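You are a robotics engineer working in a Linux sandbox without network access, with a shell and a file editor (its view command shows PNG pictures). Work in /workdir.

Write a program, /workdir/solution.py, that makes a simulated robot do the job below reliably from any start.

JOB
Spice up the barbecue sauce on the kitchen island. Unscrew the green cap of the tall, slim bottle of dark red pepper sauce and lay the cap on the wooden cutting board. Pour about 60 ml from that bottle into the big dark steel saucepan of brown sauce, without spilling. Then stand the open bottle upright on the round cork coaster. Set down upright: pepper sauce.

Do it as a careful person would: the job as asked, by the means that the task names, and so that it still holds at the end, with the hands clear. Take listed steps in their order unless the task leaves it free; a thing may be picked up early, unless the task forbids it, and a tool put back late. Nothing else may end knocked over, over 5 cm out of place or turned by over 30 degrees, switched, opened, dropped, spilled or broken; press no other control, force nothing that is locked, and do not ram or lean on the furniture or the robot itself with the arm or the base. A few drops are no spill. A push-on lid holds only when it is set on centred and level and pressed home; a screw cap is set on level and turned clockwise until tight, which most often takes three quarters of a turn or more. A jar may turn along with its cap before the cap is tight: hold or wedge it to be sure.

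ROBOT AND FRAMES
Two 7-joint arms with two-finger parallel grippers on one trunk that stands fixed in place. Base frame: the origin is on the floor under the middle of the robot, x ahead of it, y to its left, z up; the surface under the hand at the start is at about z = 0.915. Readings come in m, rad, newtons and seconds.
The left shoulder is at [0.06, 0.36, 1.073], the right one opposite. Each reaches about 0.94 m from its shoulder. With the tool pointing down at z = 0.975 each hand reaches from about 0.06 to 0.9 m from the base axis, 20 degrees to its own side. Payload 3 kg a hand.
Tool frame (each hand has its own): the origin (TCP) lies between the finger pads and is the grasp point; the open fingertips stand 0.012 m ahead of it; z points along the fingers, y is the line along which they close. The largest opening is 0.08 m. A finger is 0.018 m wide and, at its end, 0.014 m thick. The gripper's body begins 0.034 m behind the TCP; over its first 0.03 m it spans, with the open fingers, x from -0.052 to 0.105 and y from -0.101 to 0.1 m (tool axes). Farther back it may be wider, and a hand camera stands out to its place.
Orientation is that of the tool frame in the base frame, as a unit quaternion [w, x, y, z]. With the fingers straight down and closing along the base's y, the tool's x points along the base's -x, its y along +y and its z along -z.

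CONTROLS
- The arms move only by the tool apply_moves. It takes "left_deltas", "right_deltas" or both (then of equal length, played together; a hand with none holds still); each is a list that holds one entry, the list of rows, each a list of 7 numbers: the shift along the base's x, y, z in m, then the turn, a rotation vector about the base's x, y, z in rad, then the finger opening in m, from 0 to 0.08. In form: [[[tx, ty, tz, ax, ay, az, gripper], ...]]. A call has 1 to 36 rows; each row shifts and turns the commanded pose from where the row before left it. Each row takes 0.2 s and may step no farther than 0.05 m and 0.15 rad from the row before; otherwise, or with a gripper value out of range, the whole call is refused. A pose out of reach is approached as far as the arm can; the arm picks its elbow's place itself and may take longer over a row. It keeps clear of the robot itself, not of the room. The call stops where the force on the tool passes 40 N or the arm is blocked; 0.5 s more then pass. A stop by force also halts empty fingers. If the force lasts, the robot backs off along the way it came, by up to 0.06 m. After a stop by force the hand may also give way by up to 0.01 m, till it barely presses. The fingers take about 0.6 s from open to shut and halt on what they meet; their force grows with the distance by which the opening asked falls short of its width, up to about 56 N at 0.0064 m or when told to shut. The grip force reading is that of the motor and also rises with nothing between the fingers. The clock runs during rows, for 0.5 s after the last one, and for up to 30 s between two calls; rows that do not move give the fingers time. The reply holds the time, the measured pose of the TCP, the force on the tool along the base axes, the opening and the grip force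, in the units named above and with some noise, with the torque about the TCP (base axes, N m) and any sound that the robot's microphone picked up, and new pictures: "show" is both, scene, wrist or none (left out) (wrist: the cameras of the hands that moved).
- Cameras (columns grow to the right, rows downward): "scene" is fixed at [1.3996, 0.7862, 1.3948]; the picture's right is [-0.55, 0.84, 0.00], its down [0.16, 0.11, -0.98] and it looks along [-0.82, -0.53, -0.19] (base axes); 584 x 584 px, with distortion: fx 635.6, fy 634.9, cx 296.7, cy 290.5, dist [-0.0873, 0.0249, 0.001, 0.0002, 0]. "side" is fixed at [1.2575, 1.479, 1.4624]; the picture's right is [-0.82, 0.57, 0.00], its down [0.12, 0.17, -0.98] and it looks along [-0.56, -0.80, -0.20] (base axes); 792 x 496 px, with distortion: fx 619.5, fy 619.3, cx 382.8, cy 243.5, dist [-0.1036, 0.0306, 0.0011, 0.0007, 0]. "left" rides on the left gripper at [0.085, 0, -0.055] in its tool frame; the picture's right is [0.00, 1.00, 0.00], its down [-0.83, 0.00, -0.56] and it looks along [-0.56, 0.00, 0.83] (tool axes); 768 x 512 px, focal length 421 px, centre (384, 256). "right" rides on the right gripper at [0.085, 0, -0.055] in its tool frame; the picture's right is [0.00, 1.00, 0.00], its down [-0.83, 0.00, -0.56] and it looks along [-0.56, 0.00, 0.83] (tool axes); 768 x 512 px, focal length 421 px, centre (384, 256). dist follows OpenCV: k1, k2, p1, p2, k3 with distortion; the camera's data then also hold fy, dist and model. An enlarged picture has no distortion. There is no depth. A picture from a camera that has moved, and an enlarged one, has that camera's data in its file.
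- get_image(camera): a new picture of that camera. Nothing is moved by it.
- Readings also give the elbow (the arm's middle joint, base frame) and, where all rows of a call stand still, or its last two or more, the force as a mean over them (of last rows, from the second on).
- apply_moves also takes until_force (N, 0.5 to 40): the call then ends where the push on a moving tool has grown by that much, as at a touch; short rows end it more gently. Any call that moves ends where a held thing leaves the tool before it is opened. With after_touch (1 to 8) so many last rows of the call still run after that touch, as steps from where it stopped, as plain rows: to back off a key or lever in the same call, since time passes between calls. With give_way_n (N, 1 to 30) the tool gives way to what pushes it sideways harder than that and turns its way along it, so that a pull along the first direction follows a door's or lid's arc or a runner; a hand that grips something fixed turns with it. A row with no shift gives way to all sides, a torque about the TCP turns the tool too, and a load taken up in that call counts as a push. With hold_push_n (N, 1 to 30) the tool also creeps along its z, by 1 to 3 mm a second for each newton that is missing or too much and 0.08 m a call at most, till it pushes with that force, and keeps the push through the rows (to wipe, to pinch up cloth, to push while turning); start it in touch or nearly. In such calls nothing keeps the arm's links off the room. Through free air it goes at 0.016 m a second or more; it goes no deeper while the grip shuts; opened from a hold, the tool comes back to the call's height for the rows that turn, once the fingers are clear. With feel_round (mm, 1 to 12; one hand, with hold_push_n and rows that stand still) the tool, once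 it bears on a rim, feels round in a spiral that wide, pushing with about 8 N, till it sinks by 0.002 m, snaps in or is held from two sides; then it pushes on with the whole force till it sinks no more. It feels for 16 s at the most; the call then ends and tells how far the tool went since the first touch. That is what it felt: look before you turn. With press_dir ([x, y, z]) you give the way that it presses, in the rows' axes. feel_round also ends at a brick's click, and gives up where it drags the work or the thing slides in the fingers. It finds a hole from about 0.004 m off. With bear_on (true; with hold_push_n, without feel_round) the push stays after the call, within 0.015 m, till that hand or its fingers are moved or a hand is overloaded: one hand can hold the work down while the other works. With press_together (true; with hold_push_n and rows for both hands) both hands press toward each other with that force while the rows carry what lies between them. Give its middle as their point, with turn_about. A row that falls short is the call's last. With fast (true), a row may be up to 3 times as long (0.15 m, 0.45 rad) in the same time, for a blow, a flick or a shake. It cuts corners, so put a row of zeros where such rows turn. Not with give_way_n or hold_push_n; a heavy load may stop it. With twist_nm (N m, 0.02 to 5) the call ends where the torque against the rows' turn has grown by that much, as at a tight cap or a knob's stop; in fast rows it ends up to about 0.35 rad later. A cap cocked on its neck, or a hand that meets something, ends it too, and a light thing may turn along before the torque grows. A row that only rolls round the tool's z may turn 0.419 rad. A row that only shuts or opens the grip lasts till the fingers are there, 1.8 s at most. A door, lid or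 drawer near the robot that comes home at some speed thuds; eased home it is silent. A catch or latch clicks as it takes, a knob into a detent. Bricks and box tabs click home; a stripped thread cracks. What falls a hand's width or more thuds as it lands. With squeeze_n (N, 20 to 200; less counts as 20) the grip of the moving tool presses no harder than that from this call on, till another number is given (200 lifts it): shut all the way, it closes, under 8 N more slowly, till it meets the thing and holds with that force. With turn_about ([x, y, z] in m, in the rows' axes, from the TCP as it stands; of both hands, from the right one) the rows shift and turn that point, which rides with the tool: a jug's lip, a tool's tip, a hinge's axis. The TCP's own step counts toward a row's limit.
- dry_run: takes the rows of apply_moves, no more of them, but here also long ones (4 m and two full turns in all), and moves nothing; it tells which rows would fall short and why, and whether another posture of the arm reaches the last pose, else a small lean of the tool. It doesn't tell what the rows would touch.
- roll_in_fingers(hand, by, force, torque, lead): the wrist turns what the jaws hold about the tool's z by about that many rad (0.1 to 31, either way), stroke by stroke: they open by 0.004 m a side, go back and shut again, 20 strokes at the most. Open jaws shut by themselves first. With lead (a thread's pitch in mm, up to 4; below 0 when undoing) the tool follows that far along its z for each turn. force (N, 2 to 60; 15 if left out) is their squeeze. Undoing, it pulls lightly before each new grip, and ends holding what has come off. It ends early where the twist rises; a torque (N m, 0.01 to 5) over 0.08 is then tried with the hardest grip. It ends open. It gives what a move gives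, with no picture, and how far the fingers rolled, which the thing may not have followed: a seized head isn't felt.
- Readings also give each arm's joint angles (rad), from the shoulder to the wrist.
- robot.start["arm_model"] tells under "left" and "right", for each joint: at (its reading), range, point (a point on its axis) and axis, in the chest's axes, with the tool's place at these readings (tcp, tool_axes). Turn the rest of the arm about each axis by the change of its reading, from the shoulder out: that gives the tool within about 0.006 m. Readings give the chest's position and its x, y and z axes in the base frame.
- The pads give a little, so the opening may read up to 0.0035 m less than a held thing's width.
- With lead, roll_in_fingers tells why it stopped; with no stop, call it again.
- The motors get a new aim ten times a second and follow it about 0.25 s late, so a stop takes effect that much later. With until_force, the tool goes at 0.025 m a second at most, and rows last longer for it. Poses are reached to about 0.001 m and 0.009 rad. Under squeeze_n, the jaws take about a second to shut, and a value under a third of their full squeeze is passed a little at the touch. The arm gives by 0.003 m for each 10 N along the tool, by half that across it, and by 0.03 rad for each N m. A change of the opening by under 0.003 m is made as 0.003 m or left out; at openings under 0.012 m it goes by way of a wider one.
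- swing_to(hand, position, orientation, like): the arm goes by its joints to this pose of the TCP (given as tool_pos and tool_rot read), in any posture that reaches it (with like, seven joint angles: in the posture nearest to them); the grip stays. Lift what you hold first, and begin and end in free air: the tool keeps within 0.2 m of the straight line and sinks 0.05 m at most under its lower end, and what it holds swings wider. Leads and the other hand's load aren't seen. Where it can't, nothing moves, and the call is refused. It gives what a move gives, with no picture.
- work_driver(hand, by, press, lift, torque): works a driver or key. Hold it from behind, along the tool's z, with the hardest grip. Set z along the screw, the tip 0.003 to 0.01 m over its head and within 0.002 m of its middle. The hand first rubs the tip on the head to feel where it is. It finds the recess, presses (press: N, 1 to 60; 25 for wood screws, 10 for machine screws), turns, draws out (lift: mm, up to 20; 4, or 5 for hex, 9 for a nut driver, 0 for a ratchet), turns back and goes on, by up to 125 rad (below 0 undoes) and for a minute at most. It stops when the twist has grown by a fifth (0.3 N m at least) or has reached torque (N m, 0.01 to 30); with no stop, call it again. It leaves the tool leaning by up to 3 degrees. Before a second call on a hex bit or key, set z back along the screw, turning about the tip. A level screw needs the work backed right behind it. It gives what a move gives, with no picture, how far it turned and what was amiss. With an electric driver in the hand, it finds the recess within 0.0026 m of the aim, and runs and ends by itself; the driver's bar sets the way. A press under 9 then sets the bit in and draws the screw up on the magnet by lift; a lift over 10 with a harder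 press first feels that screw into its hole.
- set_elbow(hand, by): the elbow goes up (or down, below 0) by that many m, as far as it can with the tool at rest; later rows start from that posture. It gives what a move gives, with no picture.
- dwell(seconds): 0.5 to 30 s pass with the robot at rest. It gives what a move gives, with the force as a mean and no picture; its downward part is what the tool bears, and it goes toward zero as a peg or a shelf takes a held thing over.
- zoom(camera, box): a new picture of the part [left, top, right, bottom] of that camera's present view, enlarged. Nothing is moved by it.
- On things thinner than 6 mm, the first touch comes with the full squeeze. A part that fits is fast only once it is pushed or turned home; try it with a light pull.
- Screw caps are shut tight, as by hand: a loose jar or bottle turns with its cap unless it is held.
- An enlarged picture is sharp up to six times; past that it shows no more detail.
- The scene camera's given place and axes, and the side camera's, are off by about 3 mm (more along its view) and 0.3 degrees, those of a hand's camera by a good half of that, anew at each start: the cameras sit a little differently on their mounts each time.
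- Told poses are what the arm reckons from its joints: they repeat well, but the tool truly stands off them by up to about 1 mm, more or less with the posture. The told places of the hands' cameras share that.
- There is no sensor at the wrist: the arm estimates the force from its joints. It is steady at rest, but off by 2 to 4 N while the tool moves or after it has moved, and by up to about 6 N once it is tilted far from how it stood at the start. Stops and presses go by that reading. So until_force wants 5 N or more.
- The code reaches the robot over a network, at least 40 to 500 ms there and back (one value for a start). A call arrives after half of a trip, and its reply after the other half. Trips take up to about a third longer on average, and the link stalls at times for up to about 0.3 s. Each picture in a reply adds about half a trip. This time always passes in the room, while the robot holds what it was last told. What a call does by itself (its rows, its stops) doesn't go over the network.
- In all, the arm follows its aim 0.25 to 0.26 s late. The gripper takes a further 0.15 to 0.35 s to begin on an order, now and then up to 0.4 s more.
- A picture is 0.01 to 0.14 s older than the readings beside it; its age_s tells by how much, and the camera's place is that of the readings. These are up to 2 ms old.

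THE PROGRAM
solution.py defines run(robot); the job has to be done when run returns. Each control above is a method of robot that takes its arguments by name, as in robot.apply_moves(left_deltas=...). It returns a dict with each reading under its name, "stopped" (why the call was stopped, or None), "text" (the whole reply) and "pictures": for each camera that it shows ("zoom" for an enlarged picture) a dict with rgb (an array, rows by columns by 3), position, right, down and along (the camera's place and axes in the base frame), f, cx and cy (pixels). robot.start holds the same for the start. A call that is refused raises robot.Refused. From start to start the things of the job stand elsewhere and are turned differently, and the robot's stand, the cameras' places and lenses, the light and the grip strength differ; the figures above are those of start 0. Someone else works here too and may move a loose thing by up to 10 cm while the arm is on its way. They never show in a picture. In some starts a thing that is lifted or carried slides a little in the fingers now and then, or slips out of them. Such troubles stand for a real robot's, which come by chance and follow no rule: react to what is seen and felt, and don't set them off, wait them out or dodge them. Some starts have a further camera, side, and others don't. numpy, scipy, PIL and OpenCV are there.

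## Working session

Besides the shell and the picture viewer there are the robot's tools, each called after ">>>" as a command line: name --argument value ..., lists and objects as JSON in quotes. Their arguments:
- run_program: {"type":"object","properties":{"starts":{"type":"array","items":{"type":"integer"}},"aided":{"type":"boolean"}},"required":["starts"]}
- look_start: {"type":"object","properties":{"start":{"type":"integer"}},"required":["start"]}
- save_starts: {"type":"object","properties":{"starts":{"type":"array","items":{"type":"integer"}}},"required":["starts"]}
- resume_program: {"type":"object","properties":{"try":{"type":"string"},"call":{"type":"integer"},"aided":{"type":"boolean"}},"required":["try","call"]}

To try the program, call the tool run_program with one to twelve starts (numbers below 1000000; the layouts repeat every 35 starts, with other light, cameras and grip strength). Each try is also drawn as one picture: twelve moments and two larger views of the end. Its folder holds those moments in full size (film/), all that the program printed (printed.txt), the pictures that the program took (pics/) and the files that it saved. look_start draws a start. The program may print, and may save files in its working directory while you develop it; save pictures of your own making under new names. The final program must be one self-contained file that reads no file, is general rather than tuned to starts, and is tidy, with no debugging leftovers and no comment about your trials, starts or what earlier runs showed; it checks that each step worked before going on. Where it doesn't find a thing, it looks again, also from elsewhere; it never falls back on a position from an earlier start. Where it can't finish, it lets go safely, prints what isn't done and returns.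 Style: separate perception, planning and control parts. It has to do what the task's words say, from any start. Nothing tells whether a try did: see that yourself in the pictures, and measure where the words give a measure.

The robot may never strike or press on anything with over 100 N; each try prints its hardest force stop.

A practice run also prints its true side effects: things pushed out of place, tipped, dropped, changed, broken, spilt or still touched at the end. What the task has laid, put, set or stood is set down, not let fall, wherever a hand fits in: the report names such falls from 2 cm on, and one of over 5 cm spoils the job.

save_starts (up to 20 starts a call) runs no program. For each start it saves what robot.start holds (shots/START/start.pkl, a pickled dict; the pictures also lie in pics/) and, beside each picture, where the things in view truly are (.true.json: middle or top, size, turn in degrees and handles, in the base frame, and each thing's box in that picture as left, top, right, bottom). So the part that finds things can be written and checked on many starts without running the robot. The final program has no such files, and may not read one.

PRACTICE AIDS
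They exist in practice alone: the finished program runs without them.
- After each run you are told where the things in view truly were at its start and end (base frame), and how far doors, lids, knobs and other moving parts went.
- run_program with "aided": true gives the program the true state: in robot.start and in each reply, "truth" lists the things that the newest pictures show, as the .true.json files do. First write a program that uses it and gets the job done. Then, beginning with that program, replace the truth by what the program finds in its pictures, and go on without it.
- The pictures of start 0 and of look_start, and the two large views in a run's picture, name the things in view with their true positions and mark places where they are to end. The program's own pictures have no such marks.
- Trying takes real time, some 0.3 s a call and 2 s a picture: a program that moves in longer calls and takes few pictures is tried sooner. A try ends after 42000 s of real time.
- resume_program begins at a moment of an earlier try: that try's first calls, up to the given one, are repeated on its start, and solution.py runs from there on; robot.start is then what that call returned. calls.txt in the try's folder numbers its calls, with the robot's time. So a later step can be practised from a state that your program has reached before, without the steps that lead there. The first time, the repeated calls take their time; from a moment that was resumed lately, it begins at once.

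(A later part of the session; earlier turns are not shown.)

View /workdir/my/t.png

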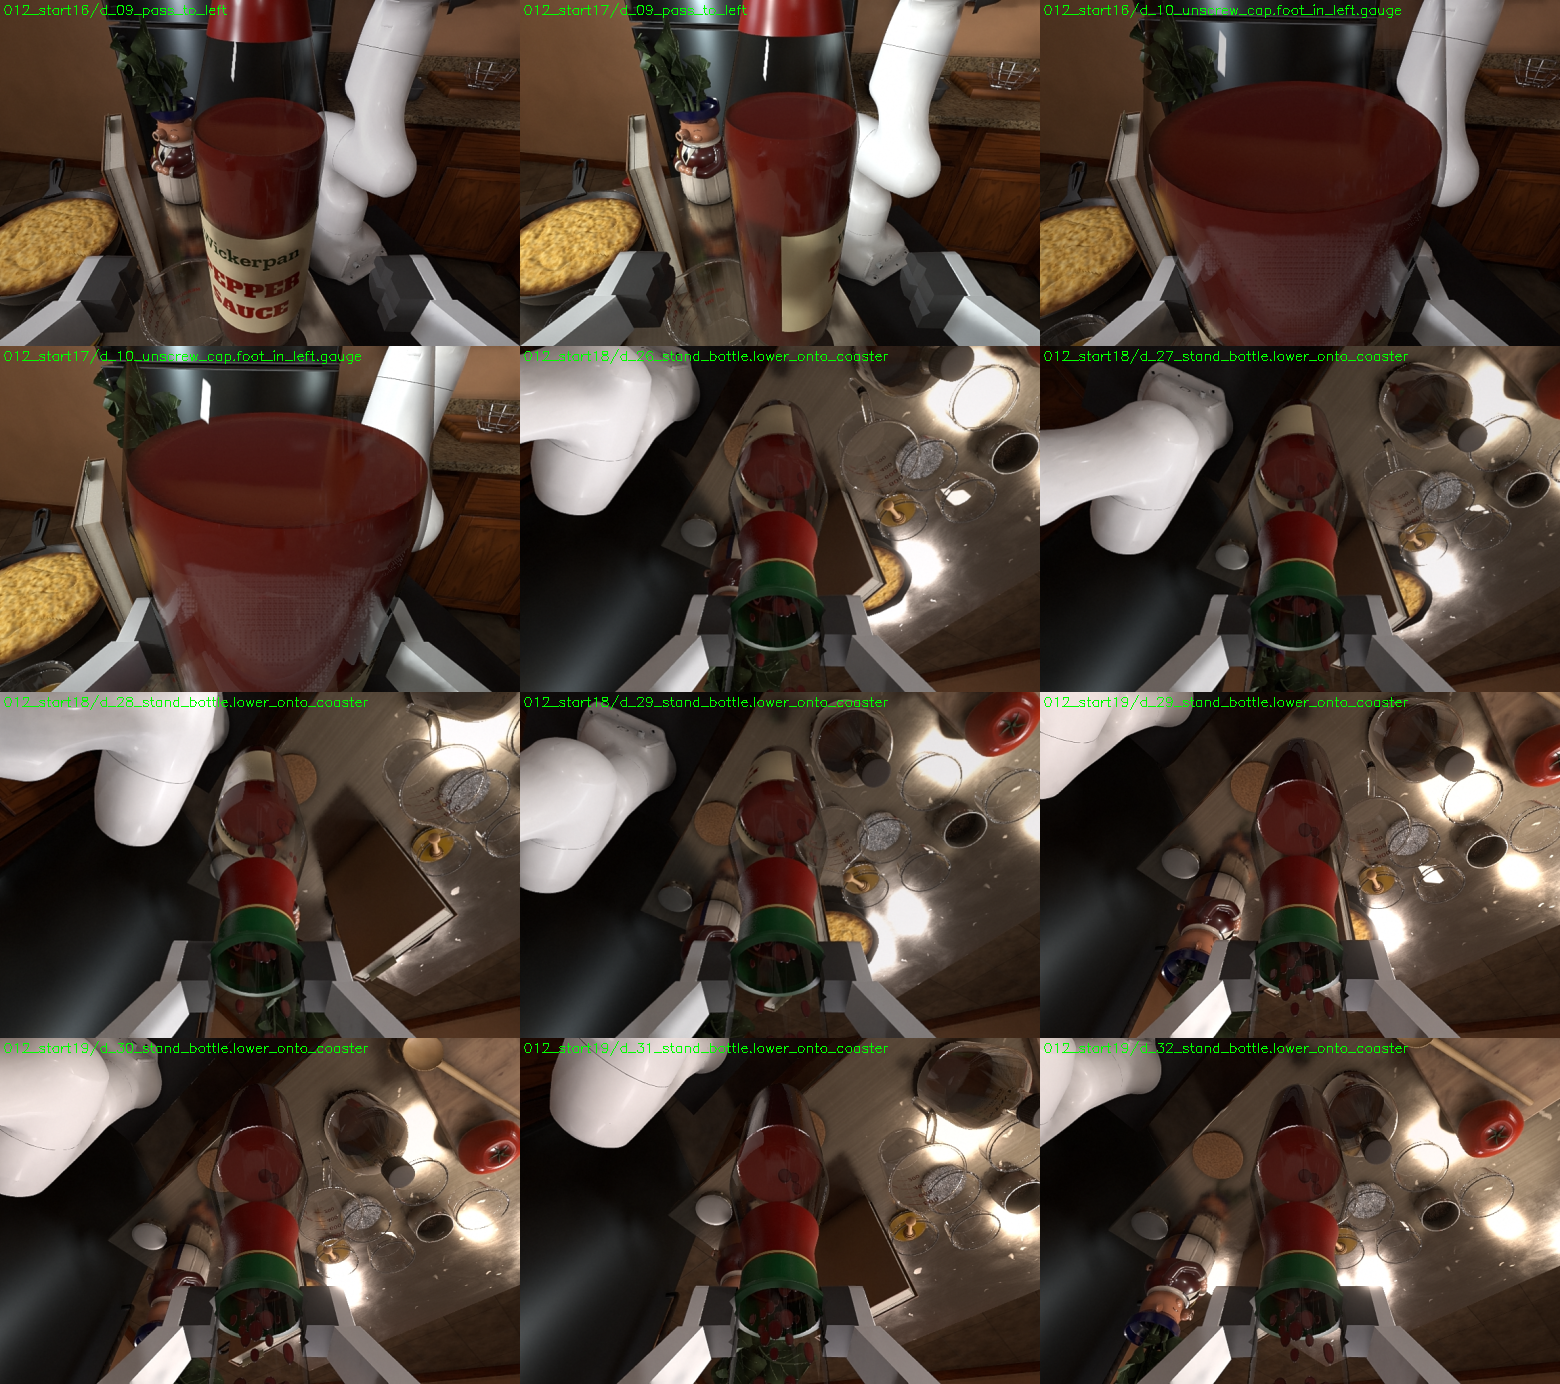

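```bash
cd /workdir && cat src/a_head.py src/b_see.py
```

```text
"""Pour a measure of pepper sauce into the saucepan.

The right hand lifts the bottle by its cap and the left takes it by the body. The right unscrews
the cap and lays it on the board. The left pours in portions and reads the sauce level through the
glass between them. The right then takes the bottle by the neck and stands it on the coaster.

Lengths are in metres, angles in degrees, volumes in millilitres; places are in the base frame.
"""
from collections import namedtuple

import cv2
import numpy as np
from scipy.optimize import brentq, least_squares
from scipy.signal import fftconvolve
from scipy.spatial.transform import Rotation

# ======================================================================================
# What is known of the job and its things
# ======================================================================================

PORTION = 60.0
UP = np.array([0.0, 0.0, 1.0])
COUNTER_Z = 0.915
SHOULDER = {"left": np.array([0.06, 0.36, 1.073]), "right": np.array([0.06, -0.36, 1.073])}
FARTHEST_MOVED = 0.11

# The bottle: heights above its foot, and the glass's outer radius at them.
GLASS_H = np.array([0.002, 0.138, 0.146, 0.160, 0.179, 0.190, 0.196, 0.253])
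GLASS_R = np.array([0.0291, 0.0291, 0.0279, 0.0242, 0.0183, 0.0154, 0.0148, 0.0148])
GLASS_WALL = 0.0021
LIP_H = GLASS_H[-1]
SLEEVE_H = 0.181
CAP_R = 0.0175
CAP_TOP_H = 0.256
CAP_HEIGHT = 0.030
BODY_R, NECK_R = GLASS_R[0], GLASS_R[-1]

BOARD_SIZE = np.array([0.306, 0.433])
BOARD_Z = COUNTER_Z + 0.022
PAN_R = 0.096
PAN_RIM_Z = BOARD_Z + 0.12
COASTER_R = 0.05
COASTER_Z = COUNTER_Z + 0.008


def turn(axis, degrees):
    return Rotation.from_rotvec(np.radians(degrees) * np.asarray(axis, float)).as_matrix()


def unit(vector):
    return vector / np.linalg.norm(vector)


def at_height(place, z):
    return np.array([place[0], place[1], z])


def flat_distance(a, b):
    return float(np.hypot(a[0] - b[0], a[1] - b[1]))


def bore_at(height):
    return np.interp(height, GLASS_H, GLASS_R) - GLASS_WALL


# ======================================================================================
# Perception
# ======================================================================================

class View:
    """A hand camera's picture, its colour maps, and the way between pixels and places."""

    def __init__(self, picture):
        self.eye = np.asarray(picture["position"], float)
        self.axes = np.array([picture["right"], picture["down"], picture["along"]], float)
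        self.focal = picture["f"]
        self.middle = np.array([picture["cx"], picture["cy"]]) - 0.5
        self.colour = cv2.GaussianBlur(np.asarray(picture["rgb"], np.float32), (0, 0), 1.0)
        r, g, b = np.moveaxis(self.colour, 2, 0)
        total = r + g + b + 20
        self.green = np.clip((g - np.maximum(r, b)) / total / 0.06, 0, 1)
        self.red = np.clip((r - np.maximum(g, b) - 2 * np.maximum(g - b, 0)) / total / 0.2, 0, 1)
        self.pink = np.log((r + 8) / (g + 8))
        self.yellow = np.log((g + 8) / (b + 8))
        self.light = np.log(total)

    def project(self, places):
        local = (places - self.eye) @ self.axes.T
        return self.middle + self.focal * local[..., :2] / np.maximum(local[..., 2:], 1e-3)

    def on_plane(self, pixel, z):
        ray = np.append((pixel - self.middle) / self.focal, 1.0) @ self.axes
        return self.eye + ray * (z - self.eye[2]) / min(ray[2], -1e-3)

    @staticmethod
    def sample(field, pixels):
        """A colour map's values at a table of pixels; NaN outside the picture."""
        return cv2.remap(field, pixels.astype(np.float32), None, cv2.INTER_LINEAR,
                         borderMode=cv2.BORDER_CONSTANT, borderValue=(np.nan,) * 3)


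def ring(radius, height, count=48):
    angles = np.linspace(0, 2 * np.pi, count, endpoint=False)
    return np.stack([radius * np.cos(angles), radius * np.sin(angles), np.full(count, height)], 1)


def solid(*rings):
    """The points of a round thing, given as (radius, height) pairs."""
    return np.concatenate([ring(radius, height) for radius, height in rings])


CAPPED_TOP = solid((0.0152, 0.207), (0.0177, 0.222), (CAP_R, CAP_TOP_H - 0.001))
OPEN_TOP = solid((0.0152, 0.2075), (0.0173, 0.222), (0.0173, 0.223))
LOOSE_CAP = solid((CAP_R, 0.0), (CAP_R, CAP_HEIGHT - 0.001))
COASTER = solid((COASTER_R, 0.0), (COASTER_R, -0.004))
SLEEVE = solid((0.0180, SLEEVE_H), (0.0162, SLEEVE_H + 0.006))


def outline(view, body, placed, count=90):
    """Evenly spaced points of a convex body along its outline, and the outward normals there."""
    pixels = view.project(placed)
    hull = cv2.convexHull(pixels.astype(np.float32), returnPoints=False)[:, 0]
    following = np.roll(hull, -1)
    sides = pixels[following] - pixels[hull]
    lengths = np.linalg.norm(sides, axis=1)
    ends = np.cumsum(lengths)
    along = (np.arange(count) + 0.5) / count * ends[-1]
    side = np.searchsorted(ends, along)
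    rest = ((ends[side] - along) / lengths[side])[:, None]
    normals = sides[side] @ [[0, -1], [1, 0]] / lengths[side, None]
    return rest * body[hull[side]] + (1 - rest) * body[following[side]], normals


def edges_near(view, field, pixels, normals, reach, least):
    """How far along each normal a colour map falls most; NaN where it falls by too little."""
    steps = np.arange(-reach - 2, reach + 2.1, 0.5)
    probes = pixels[:, None] + steps[:, None] * normals[:, None]
    profile, colours, steps = view.sample(field, probes), view.sample(view.colour, probes), steps[4:-4]
    fall = np.nan_to_num(profile[:, :-8] - profile[:, 8:])
    change = np.nan_to_num(np.linalg.norm(colours[:, 3:-5] - colours[:, 5:-3], axis=2))
    change *= abs(steps - steps[fall.argmax(1), None]) <= 2.5
    weight = np.maximum(change - 0.7 * change.max(1, keepdims=True), 0)
    offsets = (weight * steps).sum(1) / (weight.sum(1) + 1e-9)
    return np.where(fall.max(1) > least, offsets, np.nan), np.isfinite(profile[:, len(steps) // 2 + 4])


Fit = namedtuple("Fit", "values support")


def fit_outlines(view, parts, place, start, leeway, reaches=(10, 5, 3), least=0.35):
    """Move bodies till their outlines lie on the edges of their colour maps.

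    parts are (colour map, body) pairs; place(values, points) puts a body's points in the room, and
    leeway tells how far each value may be expected to lie from its start. The support is the share
    of the outlines in the picture that ends on an edge.
    """
    values = start = np.asarray(start, float)
    for reach in reaches:
        marks, normals, targets, visible = [], [], [], 0
        for field, body in parts:
            points, outward = outline(view, body, place(values, body))
            pixels = view.project(place(values, points))
            offsets, inside = edges_near(view, field, pixels, outward, reach, least)
            found = np.isfinite(offsets)
            marks.append(points[found])
            normals.append(outward[found])
            targets.append((pixels + offsets[:, None] * outward)[found])
            visible += inside.sum()
        marks, normals, targets = map(np.concatenate, (marks, normals, targets))
        if len(marks) < 10:
            return Fit(values, 0.0)

        def misses(v):
            return ((view.project(place(v, marks)) - targets) * normals).sum(1)

        def costs(v):
            return np.append(reach / 3 * np.arctan(misses(v) * 3 / reach), (v - start) / leeway)

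        values = least_squares(costs, values, x_scale=leeway).x
    millimetre = 0.001 * view.focal / np.linalg.norm(place(values, marks) - view.eye, axis=1)
    return Fit(values, (abs(misses(values)) < np.maximum(1.5, 0.8 * millimetre)).sum() / visible)


def shifted(values, points):
    return points + values


def find_green(view, body, z):
    """Where a green body stands whose heights count from z, or None."""
    mask = cv2.morphologyEx((view.green > 0.4).astype(np.uint8), cv2.MORPH_CLOSE, np.ones((7, 7)))
    best = Fit(None, 0.4)
    for blob in cv2.findContours(mask, cv2.RETR_EXTERNAL, cv2.CHAIN_APPROX_SIMPLE)[0]:
        hull = cv2.moments(cv2.convexHull(blob))
        if hull["m00"] < 60:
            continue
        centre = np.array([hull["m10"], hull["m01"]]) / hull["m00"]
        start = at_height(view.on_plane(centre, z + body[:, 2].mean() + 0.003), z)
        expected = cv2.contourArea(cv2.convexHull(view.project(start + body).astype(np.float32)))
        if 0.4 * expected < hull["m00"] < 1.6 * expected:
            reach = max(round(0.25 * np.sqrt(expected)), 6)
            fit = fit_outlines(view, [(view.green, body)], shifted, start, [0.05, 0.05, 1e-4],
                               (reach, reach // 2, max(reach // 5, 3)), least=0.25)
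            best = max(best, fit, key=lambda f: f.support)
    return best.values


def edge_score(view, field, inner, outer):
    """For each row of paired points, by how much a colour map is higher at the inner ones."""
    fall = view.sample(field, view.project(inner)) - view.sample(field, view.project(outer))
    return np.nan_to_num(fall).mean(1)


def find_sleeve(view, foot, axis):
    """The middle of the red sleeve's lower edge, for a bottle near the expected foot and axis."""
    frame = Rotation.align_vectors([axis], [UP])[0].as_matrix()
    body = (SLEEVE - SLEEVE_H * UP) @ frame.T
    fits = [fit_outlines(view, [(view.red, body)], shifted, foot + (SLEEVE_H - drop) * axis,
                         [0.01, 0.01, 0.02], (40, 20, 10, 5, 3))
            for drop in (-0.003, 0.002, 0.008, 0.015, 0.025)]
    return max(fits, key=lambda fit: fit.support)


def find_sauce_surface(view, sleeve, axis):
    """The middle of the sauce's surface in an upright bottle, from its far edge."""
    levels = np.arange(0.04, SLEEVE_H - 0.005, 0.0005)
    centres = sleeve + (levels - SLEEVE_H)[:, None] * axis
    circle = ring(1.0, 0.0, 96)
    far = circle[circle @ unit(at_height(sleeve - view.eye, 0)) > 0.1]
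    edge = centres[:, None] + bore_at(levels)[:, None, None] * far
    level = levels[edge_score(view, view.red, edge - 0.002 * UP, edge + 0.002 * UP).argmax()]
    fit = Fit(sleeve + (level - SLEEVE_H) * axis, 0.0)
    for reaches in ((16, 8), (6, 3)):
        level = SLEEVE_H - (sleeve - fit.values) @ axis
        fit = fit_outlines(view, [(view.red, ring(bore_at(level), 0.0, 96))], shifted, fit.values,
                           [0.003, 0.003, 0.01], reaches)
    return fit


class Plan:
    """A level plane in front of the robot as a view shows it, laid out as a map in x and y."""

    STEP = 0.003

    def __init__(self, view, z):
        x, y = np.meshgrid(np.arange(0.05, 1.0, self.STEP), np.arange(-0.8, 0.8, self.STEP), indexing="ij")
        self.view = view
        self.places = np.stack([x, y, np.full(x.shape, z)], 2)
        self.pixels = view.project(self.places)

    def map(self, field):
        return self.view.sample(field, self.pixels)

    def slopes(self, field, soft):
        """The way a colour map rises, as complex numbers x + iy that near 1 in size past a soft slope."""
        along_x, along_y = np.gradient(cv2.GaussianBlur(self.map(field), (0, 0), 0.7))
        slope = np.nan_to_num(along_x + 1j * along_y)
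        return slope / (abs(slope) + soft)

    def lines(self, field, soft):
        """The slopes with their angles doubled, so that a rise and a fall count alike."""
        slopes = self.slopes(field, soft)
        return slopes ** 2 / (abs(slopes) + 1e-9)

    def match(self, slopes, points, ways):
        """For each place, how well the slopes at these offsets from it agree with the ways."""
        cells = np.round(points[:, :2] / self.STEP).astype(int)
        size = abs(cells).max()
        kernel = np.zeros((2 * size + 1, 2 * size + 1), complex)
        np.add.at(kernel, tuple((size - cells).T), np.conj(ways) / len(ways))
        return fftconvolve(slopes, kernel, "same").real

    def peaks(self, score, count):
        """The best places of a score, well apart from each other."""
        score = score.copy()
        for _ in range(count):
            cell = np.unravel_index(score.argmax(), score.shape)
            yield Fit(self.places[cell], score[cell])
            score[self.distance(self.places[cell]) < 0.03] = -1

    def distance(self, place):
        return np.linalg.norm(self.places[..., :2] - place[:2], axis=2)


def inward(circle):
    return -np.exp(1j * np.arctan2(circle[:, 1], circle[:, 0]))


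def middling(values):
    values = values[np.isfinite(values)]
    return np.median(values) if values.size else np.nan


def find_coaster(view):
    """The middle of the coaster's top, or None: a disc of its size with the even hue of cork."""
    plan = Plan(view, COASTER_Z)
    circle = ring(COASTER_R, 0.0, 90)
    score = plan.match(plan.slopes(view.pink + view.yellow, 0.03), circle, inward(circle))
    pink, yellow = plan.map(view.pink), plan.map(view.yellow)
    best = Fit(None, 0.55)
    for peak in plan.peaks(score, 8):
        border = abs(plan.distance(peak.values) - (COASTER_R - 0.008)) < 0.003
        hue = middling(pink[border]), middling(yellow[border])
        if not (0.2 < hue[0] < 0.55 and -0.12 < hue[1] - hue[0] < 0.14):
            continue
        cork = np.clip(1.5 - np.hypot(view.pink - hue[0], view.yellow - hue[1]) / 0.1, 0, 1)
        if (plan.map(cork)[border] > 0.9).mean() > 0.5:
            fit = fit_outlines(view, [(cork, COASTER)], shifted, peak.values, [0.01, 0.01, 1e-4], (6, 3))
            best = max(best, fit, key=lambda f: f.support)
    return best.values


def find_coaster_under_bottle(view, before):
    """The middle of the half hidden coaster if it still lies about where it was seen before, else None."""
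    fit = fit_outlines(view, [(view.pink + view.yellow, COASTER)], shifted, before, [0.01, 0.01, 1e-4], least=0.09)
    return fit.values if fit.support > 0.5 and flat_distance(fit.values, before) < 0.015 else None


def find_pan(view, before=None):
    """The middle of the saucepan's rim, or None: a circle of its size round olive brown sauce.

    Where it was seen before, the best such circle near that place is taken, whatever lies in it.
    """
    plan = Plan(view, PAN_RIM_Z)
    circle = ring(PAN_R, 0.0, 120)
    score = plan.match(plan.lines(view.light, 0.05), circle, inward(circle) ** 2)
    if before is not None:
        fit = next(plan.peaks(score * (plan.distance(before) < FARTHEST_MOVED), 1))
        return fit.values if fit.support > 0.38 else None
    sauce = plan.map(view.yellow - view.pink) > 0.1
    for fit in plan.peaks(score, 3):
        if fit.support > 0.55 and sauce[plan.distance(fit.values) < PAN_R].mean() > 0.25:
            return fit.values
    return None


Board = namedtuple("Board", "middle yaw support")


def find_board(view, before=None):
    """The cutting board, or None: a rectangle of its size, pinker than the counter.

    Where it was seen before, it is sought only as far from there as someone might have moved it.
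    """
    plan = Plan(view, BOARD_Z)
    slopes, lines = plan.slopes(view.pink, 0.01), plan.lines(view.light, 0.04)
    ways = np.repeat([1, 1j, -1, -1j], 60)
    edge = ways * (0.5 + 1j * np.tile(np.linspace(-0.47, 0.47, 60), 4))
    edge = edge.real * BOARD_SIZE[0] + 1j * edge.imag * BOARD_SIZE[1]
    yaws = np.arange(-90, 90, 2) if before is None else before.yaw + np.arange(-10, 11, 2)
    allowed = 1 if before is None else plan.distance(before.middle) < FARTHEST_MOVED
    best = Board(None, 0.0, 0.26)
    for yaw in yaws:
        spin = np.exp(1j * np.radians(yaw))
        points = np.stack([(edge * spin).real, (edge * spin).imag], 1)
        score = 0.25 * plan.match(slopes, points, -ways * spin) + 0.75 * plan.match(lines, points, (ways * spin) ** 2)
        fit = next(plan.peaks(score * allowed, 1))
        best = max(best, Board(fit.values, yaw, fit.support), key=lambda b: b.support)
    return None if best.middle is None else best


def map_bare_board(view, board):
    """The bare places of the board, and how far each is from its edge and from the things on it."""
    plan = Plan(view, BOARD_Z)
    local = (plan.places - board.middle) @ turn(UP, board.yaw)
    bare = (abs(local[..., :2]) < BOARD_SIZE / 2).all(2)
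    light, yellow, pink = (cv2.GaussianBlur(plan.map(field), (0, 0), 0.6)
                           for field in (view.light, view.yellow, view.pink))
    lit = bare & (light > middling(light[bare]) - 0.2)
    for values, leeway in ((light, 0.8), (yellow, 0.15), (pink, 0.15)):
        bare &= abs(values - middling(values[lit])) < leeway
    bare &= np.hypot(np.hypot(*np.gradient(light)) / 0.1, np.hypot(*np.gradient(yellow)) / 0.045) < 1
    room = cv2.distanceTransform(bare.astype(np.uint8), cv2.DIST_L2, 5) * Plan.STEP
    return plan.places[bare], room[bare]
```

```bash
cd /workdir && cat src/c_plan.py
```

```text
# ======================================================================================
# Planning
# ======================================================================================

Pose = namedtuple("Pose", "place axes")

CAMERA_IN_TOOL = np.array([0.085, 0.0, -0.055])
CAMERA_LEAN = 34.0
TRAVEL_Z = 1.40
HANDOVER = np.array([0.38, -0.05, TRAVEL_Z])
HANDOVER_HEADING = -110.0
CARRY_GRIP_H = 0.230
CAP_GRIP_H = 0.241
BODY_GRIP_H = 0.104
NECK_GRIP_H = 0.228


def pointing_down(yaw=0.0, pitch=0.0):
    """Tool axes with the fingers down and the camera facing the yaw; pitch tips its view downward."""
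    return turn(UP, yaw) @ turn([0, 1, 0], 180 + pitch)


def pointing_level(heading, roll=0.0):
    """Tool axes with the fingers level along the heading and, before the roll, the camera on top."""
    return turn(UP, heading) @ turn([0, 1, 0], 90) @ turn(UP, 180 + roll)


def bearing(origin, target):
    return float(np.degrees(np.arctan2(target[1] - origin[1], target[0] - origin[0])))


def stretch(side, pose):
    """How far the wrist's centre is from the shoulder in a pose."""
    fingers = pose.axes[:, 2]
    flange = pose.place - 0.21 * fingers - SHOULDER[side]
    return np.linalg.norm(flange - 0.088 * unit(flange - (flange @ fingers) * fingers))


def within_reach(side, pose):
    """The pose, drawn in toward the shoulder as far as the arm needs to reach it with ease."""
    step = 0.005 * unit(at_height(SHOULDER[side] - pose.place, 0))
    while stretch(side, pose) > 0.685:
        pose = Pose(pose.place + step, pose.axes)
    return pose


def survey_poses(side):
    """Poses high over the counter from which a hand's camera covers its side of the island."""
    places = {"right": [(0.33, -0.12), (0.42, -0.30), (0.30, -0.36), (0.42, -0.02)],
              "left": [(0.40, 0.28), (0.50, 0.36), (0.33, 0.45), (0.45, 0.20)]}[side]
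    return [within_reach(side, Pose(at_height(place, TRAVEL_Z), pointing_down(0, 20))) for place in places]


def view_poses(side, target, yaw, z, farthest):
    """Poses that keep a target clear of the fingers in the picture: the best one, and others beside it.

    The hand comes as nearly over the target as it can without going farther out from its shoulder.
    """
    share = min(1.0, farthest / flat_distance(SHOULDER[side], target))
    place = at_height(SHOULDER[side] + share * (target - SHOULDER[side]), z)
    pitch = 0.0
    for _ in range(3):
        sight = (target - place - pointing_down(yaw, pitch) @ CAMERA_IN_TOOL) @ turn(UP, yaw)
        pitch = np.clip(CAMERA_LEAN - 6 - np.degrees(np.arctan2(sight[0], -sight[2])), -25, 22)
    return [within_reach(side, Pose(place + turn(UP, yaw) @ [-back, left, 0], pointing_down(yaw, pitch)))
            for back, left in ((0.0, 0.0), (0.0, -0.08), (0.05, 0.06), (0.12, 0.0))]


def rows_between(start, end, opening, pace, spin):
    shift = end.place - start.place
    rotation = Rotation.from_matrix(end.axes @ start.axes.T).as_rotvec()
    count = int(np.ceil(max(np.linalg.norm(shift) / pace, np.degrees(np.linalg.norm(rotation)) / spin, 1)))
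    return [[*(shift / count).tolist(), *(rotation / count).tolist(), opening]] * count


def room_at(places, room, spot):
    """How far from a spot the board is bare."""
    return np.max(room - np.linalg.norm(places - spot, axis=1), initial=0.0)


def choose_cap_spot(places, room, pan):
    """A bare place on the board with room for the fingers, away from the pan and near the right arm."""
    from_pan = np.linalg.norm((places - pan)[:, :2], axis=1)
    from_arm = np.linalg.norm((places - SHOULDER["right"])[:, :2], axis=1)
    merit = 4 * np.minimum(room, 0.036) + 2 * np.minimum(from_pan, 0.2) - 0.3 * from_arm
    usable = (room > CAP_R + 0.006) & (from_pan > 0.16)
    return places[np.where(usable, merit, -np.inf).argmax()] if usable.any() else None


def cap_laying_axes(spot, pan):
    """The hand broadside to the pan, leaning back as far as the arm needs to reach the spot."""
    outward = bearing(SHOULDER["right"], spot)
    yaw = np.clip(bearing(spot, pan), outward - 30, outward + 30)
    lean = np.degrees(max(0.0, flat_distance(SHOULDER["right"], spot) - 0.765) / 0.207)
    return turn(turn(UP, outward)[:, 1], -lean) @ pointing_down(yaw)


def coaster_axes(coaster):
    """The hand turned so that it passes between the tall things round the coaster."""
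    return pointing_down(np.interp(flat_distance(SHOULDER["right"], coaster), [0.22, 0.3], [-55, -30]))


def coaster_view_poses(coaster):
    """Poses from which the coaster shows beside the bottle that hangs from the hand."""
    places = [at_height(coaster, TRAVEL_Z) + [-back, left, 0]
              for back, left in ((0.02, 0.13), (0.08, 0.18), (0.10, 0.04), (0.0, 0.22))]
    return [within_reach("right", Pose(place, coaster_axes(coaster))) for place in places]


def way_down(place, axes):
    """The right hand's poses from the travel height to just over the tall things at a place."""
    return [within_reach("right", Pose(at_height(place, z), axes)) for z in (TRAVEL_Z, TRAVEL_Z - 0.05)]


class PourPath:
    """Poses of the left hand that tip the bottle from beyond the pan till its lip is over the middle."""

    def __init__(self, pan, lip_from_grip):
        for self.heading in range(-75, -20, 5):
            self.place = pan + turn(UP, self.heading)[:, 1] * (lip_from_grip + 0.016)
            wrist = self.place - 0.207 * turn(UP, self.heading)[:, 0]
            if flat_distance(SHOULDER["left"], wrist) < 0.70:
                break

    def pose(self, tilt):
        over_rim = np.interp(tilt, [0, 50, 78], [0.183, 0.133, 0.078])
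        return Pose(self.place + over_rim * UP, pointing_level(self.heading, tilt))


def volume_upright(level):
    heights = np.linspace(GLASS_H[0], level, 300)
    return 1e6 * np.pi * np.mean(bore_at(heights) ** 2) * (level - GLASS_H[0])


def volume_tilted(tilt):
    """What the bottle holds at a tilt when the sauce just reaches its lip."""
    heights = np.linspace(GLASS_H[0], LIP_H, 300)
    bore = bore_at(heights)
    wet = np.clip(((LIP_H - heights) / np.tan(np.radians(tilt)) - bore[-1]) / bore, -1, 1)
    areas = bore ** 2 * (np.arcsin(wet) + wet * np.sqrt(1 - wet ** 2) + np.pi / 2)
    return 1e6 * areas.mean() * (LIP_H - GLASS_H[0])


class Flow:
    """How the thick sauce runs in one portion.

    It starts to run a little past the tilt at which it reaches the lip, and each further degree adds
    the same amount. That lag is corrected by each portion that is measured.
    """

    AMOUNT_PER_DEGREE = 13.0

    def __init__(self):
        self.lag = 1.55

    def tilts(self, volume, amount):
        """The tilt in each row of a portion: up from short of the brink, a hold, and back."""
        brink = brentq(lambda tilt: volume_tilted(tilt) - volume, 30, 110)
        most = brink + self.lag + amount / self.AMOUNT_PER_DEGREE
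        return [brink - 9, brink - 6, *np.linspace(brink - 4, most, 6), *[most] * 14,
                *np.linspace(most, brink - 8, 5)[1:], *[brink - 8] * 5]

    def learn(self, wanted, poured):
        self.lag += np.clip(0.7 * (wanted - poured) / self.AMOUNT_PER_DEGREE, -0.6, 0.6)
```

```bash
cd /workdir && cat src/d_act.py
```

```text
# ======================================================================================
# Control
# ======================================================================================

OPEN = 0.08
ATTEMPTS = 5


class Stuck(Exception):
    """A step of the job can't be done."""


class Hand:
    """One arm with its gripper and camera. It keeps track of the pose that it was last told."""

    def __init__(self, robot, side, readings):
        self.robot, self.side, self.readings = robot, side, readings
        self.aim = self.pose
        self.opening = OPEN

    @property
    def pose(self):
        w, x, y, z = self.readings[f"{self.side}_tool_rot"]
        return Pose(np.array(self.readings[f"{self.side}_tool_pos"]), Rotation.from_quat([x, y, z, w]).as_matrix())

    @property
    def wrist_angle(self):
        return np.degrees(self.readings[f"{self.side}_joint angles"][6])

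    def holds(self, radius):
        """Whether the shut fingers stand as far apart as a round thing of this radius is wide."""
        return self.opening == 0 and -0.004 < self.readings[f"{self.side}_width"] - 2 * radius < 0.003

    def look(self):
        return View(self.robot.get_image(camera=self.side)["pictures"][self.side])

    def play(self, rows, **options):
        """Run rows; tell whether all of them ran."""
        for first in range(0, len(rows), 36):
            deltas = {f"{self.side}_deltas": [rows[first:first + 36]]}
            self.readings.update(self.robot.apply_moves(**deltas, **options))
            if self.readings["stopped"] or "out of reach" in self.readings["text"]:
                self.aim = self.pose
                return False
        return True

    def move(self, *poses, pace=0.03, spin=7.0, **options):
        """Go through the poses in straight lines; tell whether the hand got to the last."""
        rows = []
        for pose in poses:
            rows += rows_between(self.aim, pose, self.opening, pace, spin)
            self.aim = pose
        return self.play(rows, **options)

    def go(self, *poses, **options):
        if not self.move(*poses, **options):
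            raise Stuck(f"the {self.side} arm didn't get where it was sent ({self.readings['stopped']})")

    def at(self, z):
        """The present aim at another height."""
        return Pose(at_height(self.aim.place, z), self.aim.axes)

    def back(self, distance):
        """The present aim, drawn back along the fingers."""
        return Pose(self.aim.place - distance * self.aim.axes[:, 2], self.aim.axes)

    def touch_down(self, z):
        """Sink till the held thing stands, as it should with the hand at z; tell whether it does."""
        for _ in range(ATTEMPTS):
            before = self.pose.place[2]
            if self.move(self.at(z - 0.012), pace=0.003, until_force=5):
                return False
            if self.pose.place[2] < z + 0.004 or before - self.pose.place[2] < 0.002:
                return self.pose.place[2] < z + 0.02
        return False

    def grip(self, opening):
        self.opening = opening
        self.play([[0, 0, 0, 0, 0, 0, opening]])

    def unscrew(self):
        """Turn what the fingers hold anticlockwise; tell whether it came off."""
        self.readings.update(self.robot.roll_in_fingers(hand=self.side, by=-12, force=40, torque=2, lead=-3))
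        self.aim = self.pose
        return "come off" in (self.readings["stopped"] or "")

    def wait(self, seconds):
        self.readings.update(self.robot.dwell(seconds=seconds))


class Job:
    """The steps of the job, and what is known of the things between them."""

    def __init__(self, robot):
        readings = dict(robot.start)
        self.left, self.right = Hand(robot, "left", readings), Hand(robot, "right", readings)
        self.home = self.coaster = self.board = self.pan = None
        self.sleeve_over_grip = None
        self.poured = 0.0

    @staticmethod
    def search(hand, poses, finder, name):
        """Look from one pose after the other till the finder finds its thing."""
        for pose in poses:
            hand.move(pose, pace=0.02)
            found = finder(hand.look())
            if found is not None:
                return found
        raise Stuck(f"the {name} wasn't found")

    def survey(self):
        left, right = self.left, self.right
        self.board = self.search(left, survey_poses("left"), find_board, "cutting board")
        views = view_poses("left", self.board.middle, 0, TRAVEL_Z, 0.5)
        self.board = self.search(left, views, find_board, "cutting board")
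        self.pan = self.search(left, views + survey_poses("left"), find_pan, "saucepan")
        self.coaster = self.search(right, survey_poses("right"), find_coaster, "coaster")
        left.go(Pose(np.array([0.46, 0.28, 1.36]), pointing_down(70)),
                Pose(np.array([0.47, 0.20, 1.30]), pointing_level(HANDOVER_HEADING)))

    def grip_from_above(self, foot, body, grip_h, radius, hovers, axes):
        """Come down on a green top with the right hand, aiming anew from each hover, and grip it."""
        right = self.right
        for hover in hovers:
            right.go(Pose(foot + (grip_h + hover) * UP, axes))
            seen = find_green(right.look(), body, foot[2])
            if seen is None or flat_distance(seen, foot) > 0.015:
                return False
            foot = seen
        if not right.move(Pose(foot + grip_h * UP, axes), until_force=8):
            return False
        seen = find_green(right.look(), body, foot[2])
        if seen is not None and flat_distance(seen, foot) > 0.008:
            return False
        right.grip(0)
        return right.holds(radius)

    def lift_bottle(self):
        right = self.right
        for _ in range(ATTEMPTS):
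            self.home = self.search(right, survey_poses("right"),
                                    lambda view: find_green(view, CAPPED_TOP, COUNTER_Z), "pepper sauce")
            if self.grip_from_above(self.home, CAPPED_TOP, CARRY_GRIP_H, CAP_R, (0.11, 0.055), pointing_down()):
                if right.move(right.at(1.28), pace=0.015) and right.holds(CAP_R):
                    return
            right.grip(OPEN)
            right.go(right.at(1.28))
        raise Stuck("the bottle couldn't be picked up")

    def pass_to_left(self):
        left, right = self.left, self.right
        right.go(*reversed(way_down(self.home, pointing_down())), Pose(HANDOVER, pointing_down()), pace=0.02)
        if not right.holds(CAP_R):
            raise Stuck("the bottle slipped out of the fingers")
        axes = pointing_level(HANDOVER_HEADING)
        foot = HANDOVER - CARRY_GRIP_H * UP
        left.go(Pose(foot + (BODY_GRIP_H + 0.01) * UP - 0.06 * axes[:, 2], axes))
        sleeve = find_sleeve(left.look(), foot, UP)
        grip = at_height(foot, sleeve.values[2] - SLEEVE_H + BODY_GRIP_H)
        left.go(Pose(grip - 0.05 * axes[:, 2], axes))
        left.go(Pose(grip - 0.002 * axes[:, 2], axes), until_force=8)
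        left.grip(0)
        if not left.holds(BODY_R):
            raise Stuck("the left hand didn't get hold of the bottle")
        right.grip(OPEN)

    def gauge(self):
        """The volume in the upright bottle in the left hand; notes how high the bottle sits in the hand."""
        left = self.left
        for _ in range(3):
            place, axes = left.pose
            view = left.look()
            sleeve = find_sleeve(view, place - BODY_GRIP_H * axes[:, 0], axes[:, 0])
            surface = find_sauce_surface(view, sleeve.values, axes[:, 0])
            if sleeve.support > 0.4 and surface.support > 0.25:
                self.sleeve_over_grip = (sleeve.values - place) @ axes[:, 0]
                return volume_upright(SLEEVE_H - np.linalg.norm(sleeve.values - surface.values))
            left.wait(1.5)
        raise Stuck("the sauce's level couldn't be read")

    def foot_in_left(self):
        """Where the foot of the upright bottle in the left hand is."""
        self.gauge()
        return self.left.pose.place + (self.sleeve_over_grip - SLEEVE_H) * UP

    def unscrew_cap(self):
        left, right = self.left, self.right
        right.go(right.at(self.foot_in_left()[2] + CAP_GRIP_H))
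        wound = right.wrist_angle
        if not any(right.unscrew() for _ in range(3)):
            raise Stuck("the cap didn't come off")
        right.grip(0)
        right.go(right.back(0.035), until_force=10)
        if not right.holds(CAP_R):
            raise Stuck("the cap isn't in the fingers")
        left.go(left.back(0.12), Pose(np.array([0.56, 0.45, 1.27]), pointing_level(-75)), pace=0.02)
        wound -= right.wrist_angle
        right.go(Pose(HANDOVER, turn(UP, -wound / 2) @ right.aim.axes), Pose(HANDOVER, pointing_down()))

    def board_views(self):
        return view_poses("right", self.board.middle, bearing(SHOULDER["right"], self.board.middle), 1.33, 0.54)

    def find_cap_spot(self, view):
        board, pan = find_board(view, self.board), find_pan(view, self.pan)
        if board is None or pan is None:
            return None
        self.board, self.pan = board, pan
        return choose_cap_spot(*map_bare_board(view, board), pan)

    def lay_cap(self):
        right = self.right
        standing = BOARD_Z + CAP_GRIP_H - (CAP_TOP_H - CAP_HEIGHT)
        for _ in range(ATTEMPTS):
            spot = self.search(right, self.board_views(), self.find_cap_spot, "bare place on the board")
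            right.go(Pose(spot + 0.17 * UP, cap_laying_axes(spot, self.pan)))
            if room_at(*map_bare_board(right.look(), self.board), spot) > CAP_R + 0.005:
                right.go(right.at(standing + 0.022))
                if right.touch_down(standing):
                    break
                right.go(right.at(BOARD_Z + 0.17))
        else:
            raise Stuck("the cap couldn't be set down on the board")
        right.grip(0.055)
        right.go(right.at(BOARD_Z + 0.17))
        right.opening = OPEN
        cap = self.search(right, [right.aim, *self.board_views()],
                          lambda view: find_green(view, LOOSE_CAP, BOARD_Z), "cap")
        right.go(self.board_views()[0])
        if flat_distance(cap, spot) > 0.02:
            raise Stuck("the cap didn't stay where it was laid")

    def look_for_pan(self):
        views = view_poses("right", self.pan, bearing(SHOULDER["right"], self.pan), 1.33, 0.5)
        self.pan = self.search(self.right, views, lambda view: find_pan(view, self.pan), "saucepan")
        return PourPath(self.pan, self.sleeve_over_grip + LIP_H - SLEEVE_H)

    def pour_portion(self, tilts):
        """Tip the bottle through the tilts, once the pan is seen under its lip, and right it again."""
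        left = self.left
        for _ in range(ATTEMPTS):
            path = self.look_for_pan()
            left.go(*[path.pose(tilt) for tilt in (0, 25, 50, tilts[0])], pace=0.02, spin=6)
            pan = find_pan(self.right.look(), self.pan)
            in_place = pan is not None and flat_distance(pan, self.pan) < 0.015
            if in_place:
                left.go(*[path.pose(tilt) for tilt in tilts[1:]])
            left.go(*[path.pose(tilt) for tilt in (50, 25, 0)], pace=0.02, spin=6)
            if in_place:
                return
        raise Stuck("the saucepan wasn't seen under the bottle")

    def pour(self):
        left = self.left
        flow = Flow()
        left.go(self.look_for_pan().pose(0), pace=0.02)
        left.wait(2)
        full = volume = self.gauge()
        for portion in range(ATTEMPTS + 1):
            wanted = PORTION - self.poured if portion else 0.6 * PORTION
            self.pour_portion(flow.tilts(volume, wanted))
            left.wait(2)
            before, volume = volume, self.gauge()
            flow.learn(wanted, before - volume)
            self.poured = full - volume
            if self.poured > PORTION - 4:
                print(f"Poured {self.poured:.0f} ml.")
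                return
        raise Stuck(f"only {self.poured:.0f} ml were poured")

    def pass_to_right(self):
        left, right = self.left, self.right
        above = Pose(HANDOVER + 0.055 * UP, pointing_down())
        right.go(above)
        axes = pointing_level(HANDOVER_HEADING)
        grip = Pose(HANDOVER - (NECK_GRIP_H - SLEEVE_H + self.sleeve_over_grip) * UP, axes)
        left.go(Pose(grip.place - 0.15 * axes[:, 2], axes), grip, pace=0.02)
        for _ in range(ATTEMPTS):
            z = self.foot_in_left()[2]
            foot = self.search(right, [above], lambda view: find_green(view, OPEN_TOP, z), "bottle's neck")
            if self.grip_from_above(foot, OPEN_TOP, NECK_GRIP_H, NECK_R, (0.047,), pointing_down()):
                left.grip(OPEN)
                left.go(left.back(0.15))
                return
            right.grip(OPEN)
            right.go(right.at(above.place[2]))
        raise Stuck("the right hand didn't get hold of the neck")

    def lower_onto_coaster(self):
        """Bring the bottle down on the coaster, looking at it on the way; tell whether it stands on it."""
        right = self.right
        self.coaster = self.search(right, coaster_view_poses(self.coaster), find_coaster, "coaster")
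        axes = coaster_axes(self.coaster)
        right.go(*way_down(self.coaster, axes), Pose(self.coaster + (NECK_GRIP_H + 0.04) * UP, axes), pace=0.02)
        seen = find_coaster_under_bottle(right.look(), self.coaster)
        if seen is None:
            return False
        self.coaster = seen
        right.go(Pose(self.coaster + (NECK_GRIP_H + 0.025) * UP, axes))
        return (right.touch_down(COASTER_Z + NECK_GRIP_H)
                and find_coaster_under_bottle(right.look(), self.coaster) is not None)

    def stand_bottle(self):
        right = self.right
        for _ in range(ATTEMPTS):
            if self.lower_onto_coaster():
                right.grip(OPEN)
                right.go(right.at(1.28))
                foot = self.search(right, [right.aim, *coaster_view_poses(self.coaster)],
                                   lambda view: find_green(view, OPEN_TOP, COASTER_Z), "standing bottle")
                if flat_distance(foot, self.coaster) < COASTER_R - BODY_R - 0.003:
                    return
                if not self.grip_from_above(foot, OPEN_TOP, NECK_GRIP_H, NECK_R, (0.055,), right.aim.axes):
                    break
            right.go(*reversed(way_down(right.aim.place, right.aim.axes)), pace=0.02)
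        raise Stuck("the bottle couldn't be stood on the coaster")


def run(robot):
    job = Job(robot)
    try:
        job.survey()
        job.lift_bottle()
        job.pass_to_left()
        job.unscrew_cap()
        job.lay_cap()
        job.pour()
        job.pass_to_right()
        job.stand_bottle()
    except (Stuck, robot.Refused) as why:
        print(f"Not finished: {why}")
```

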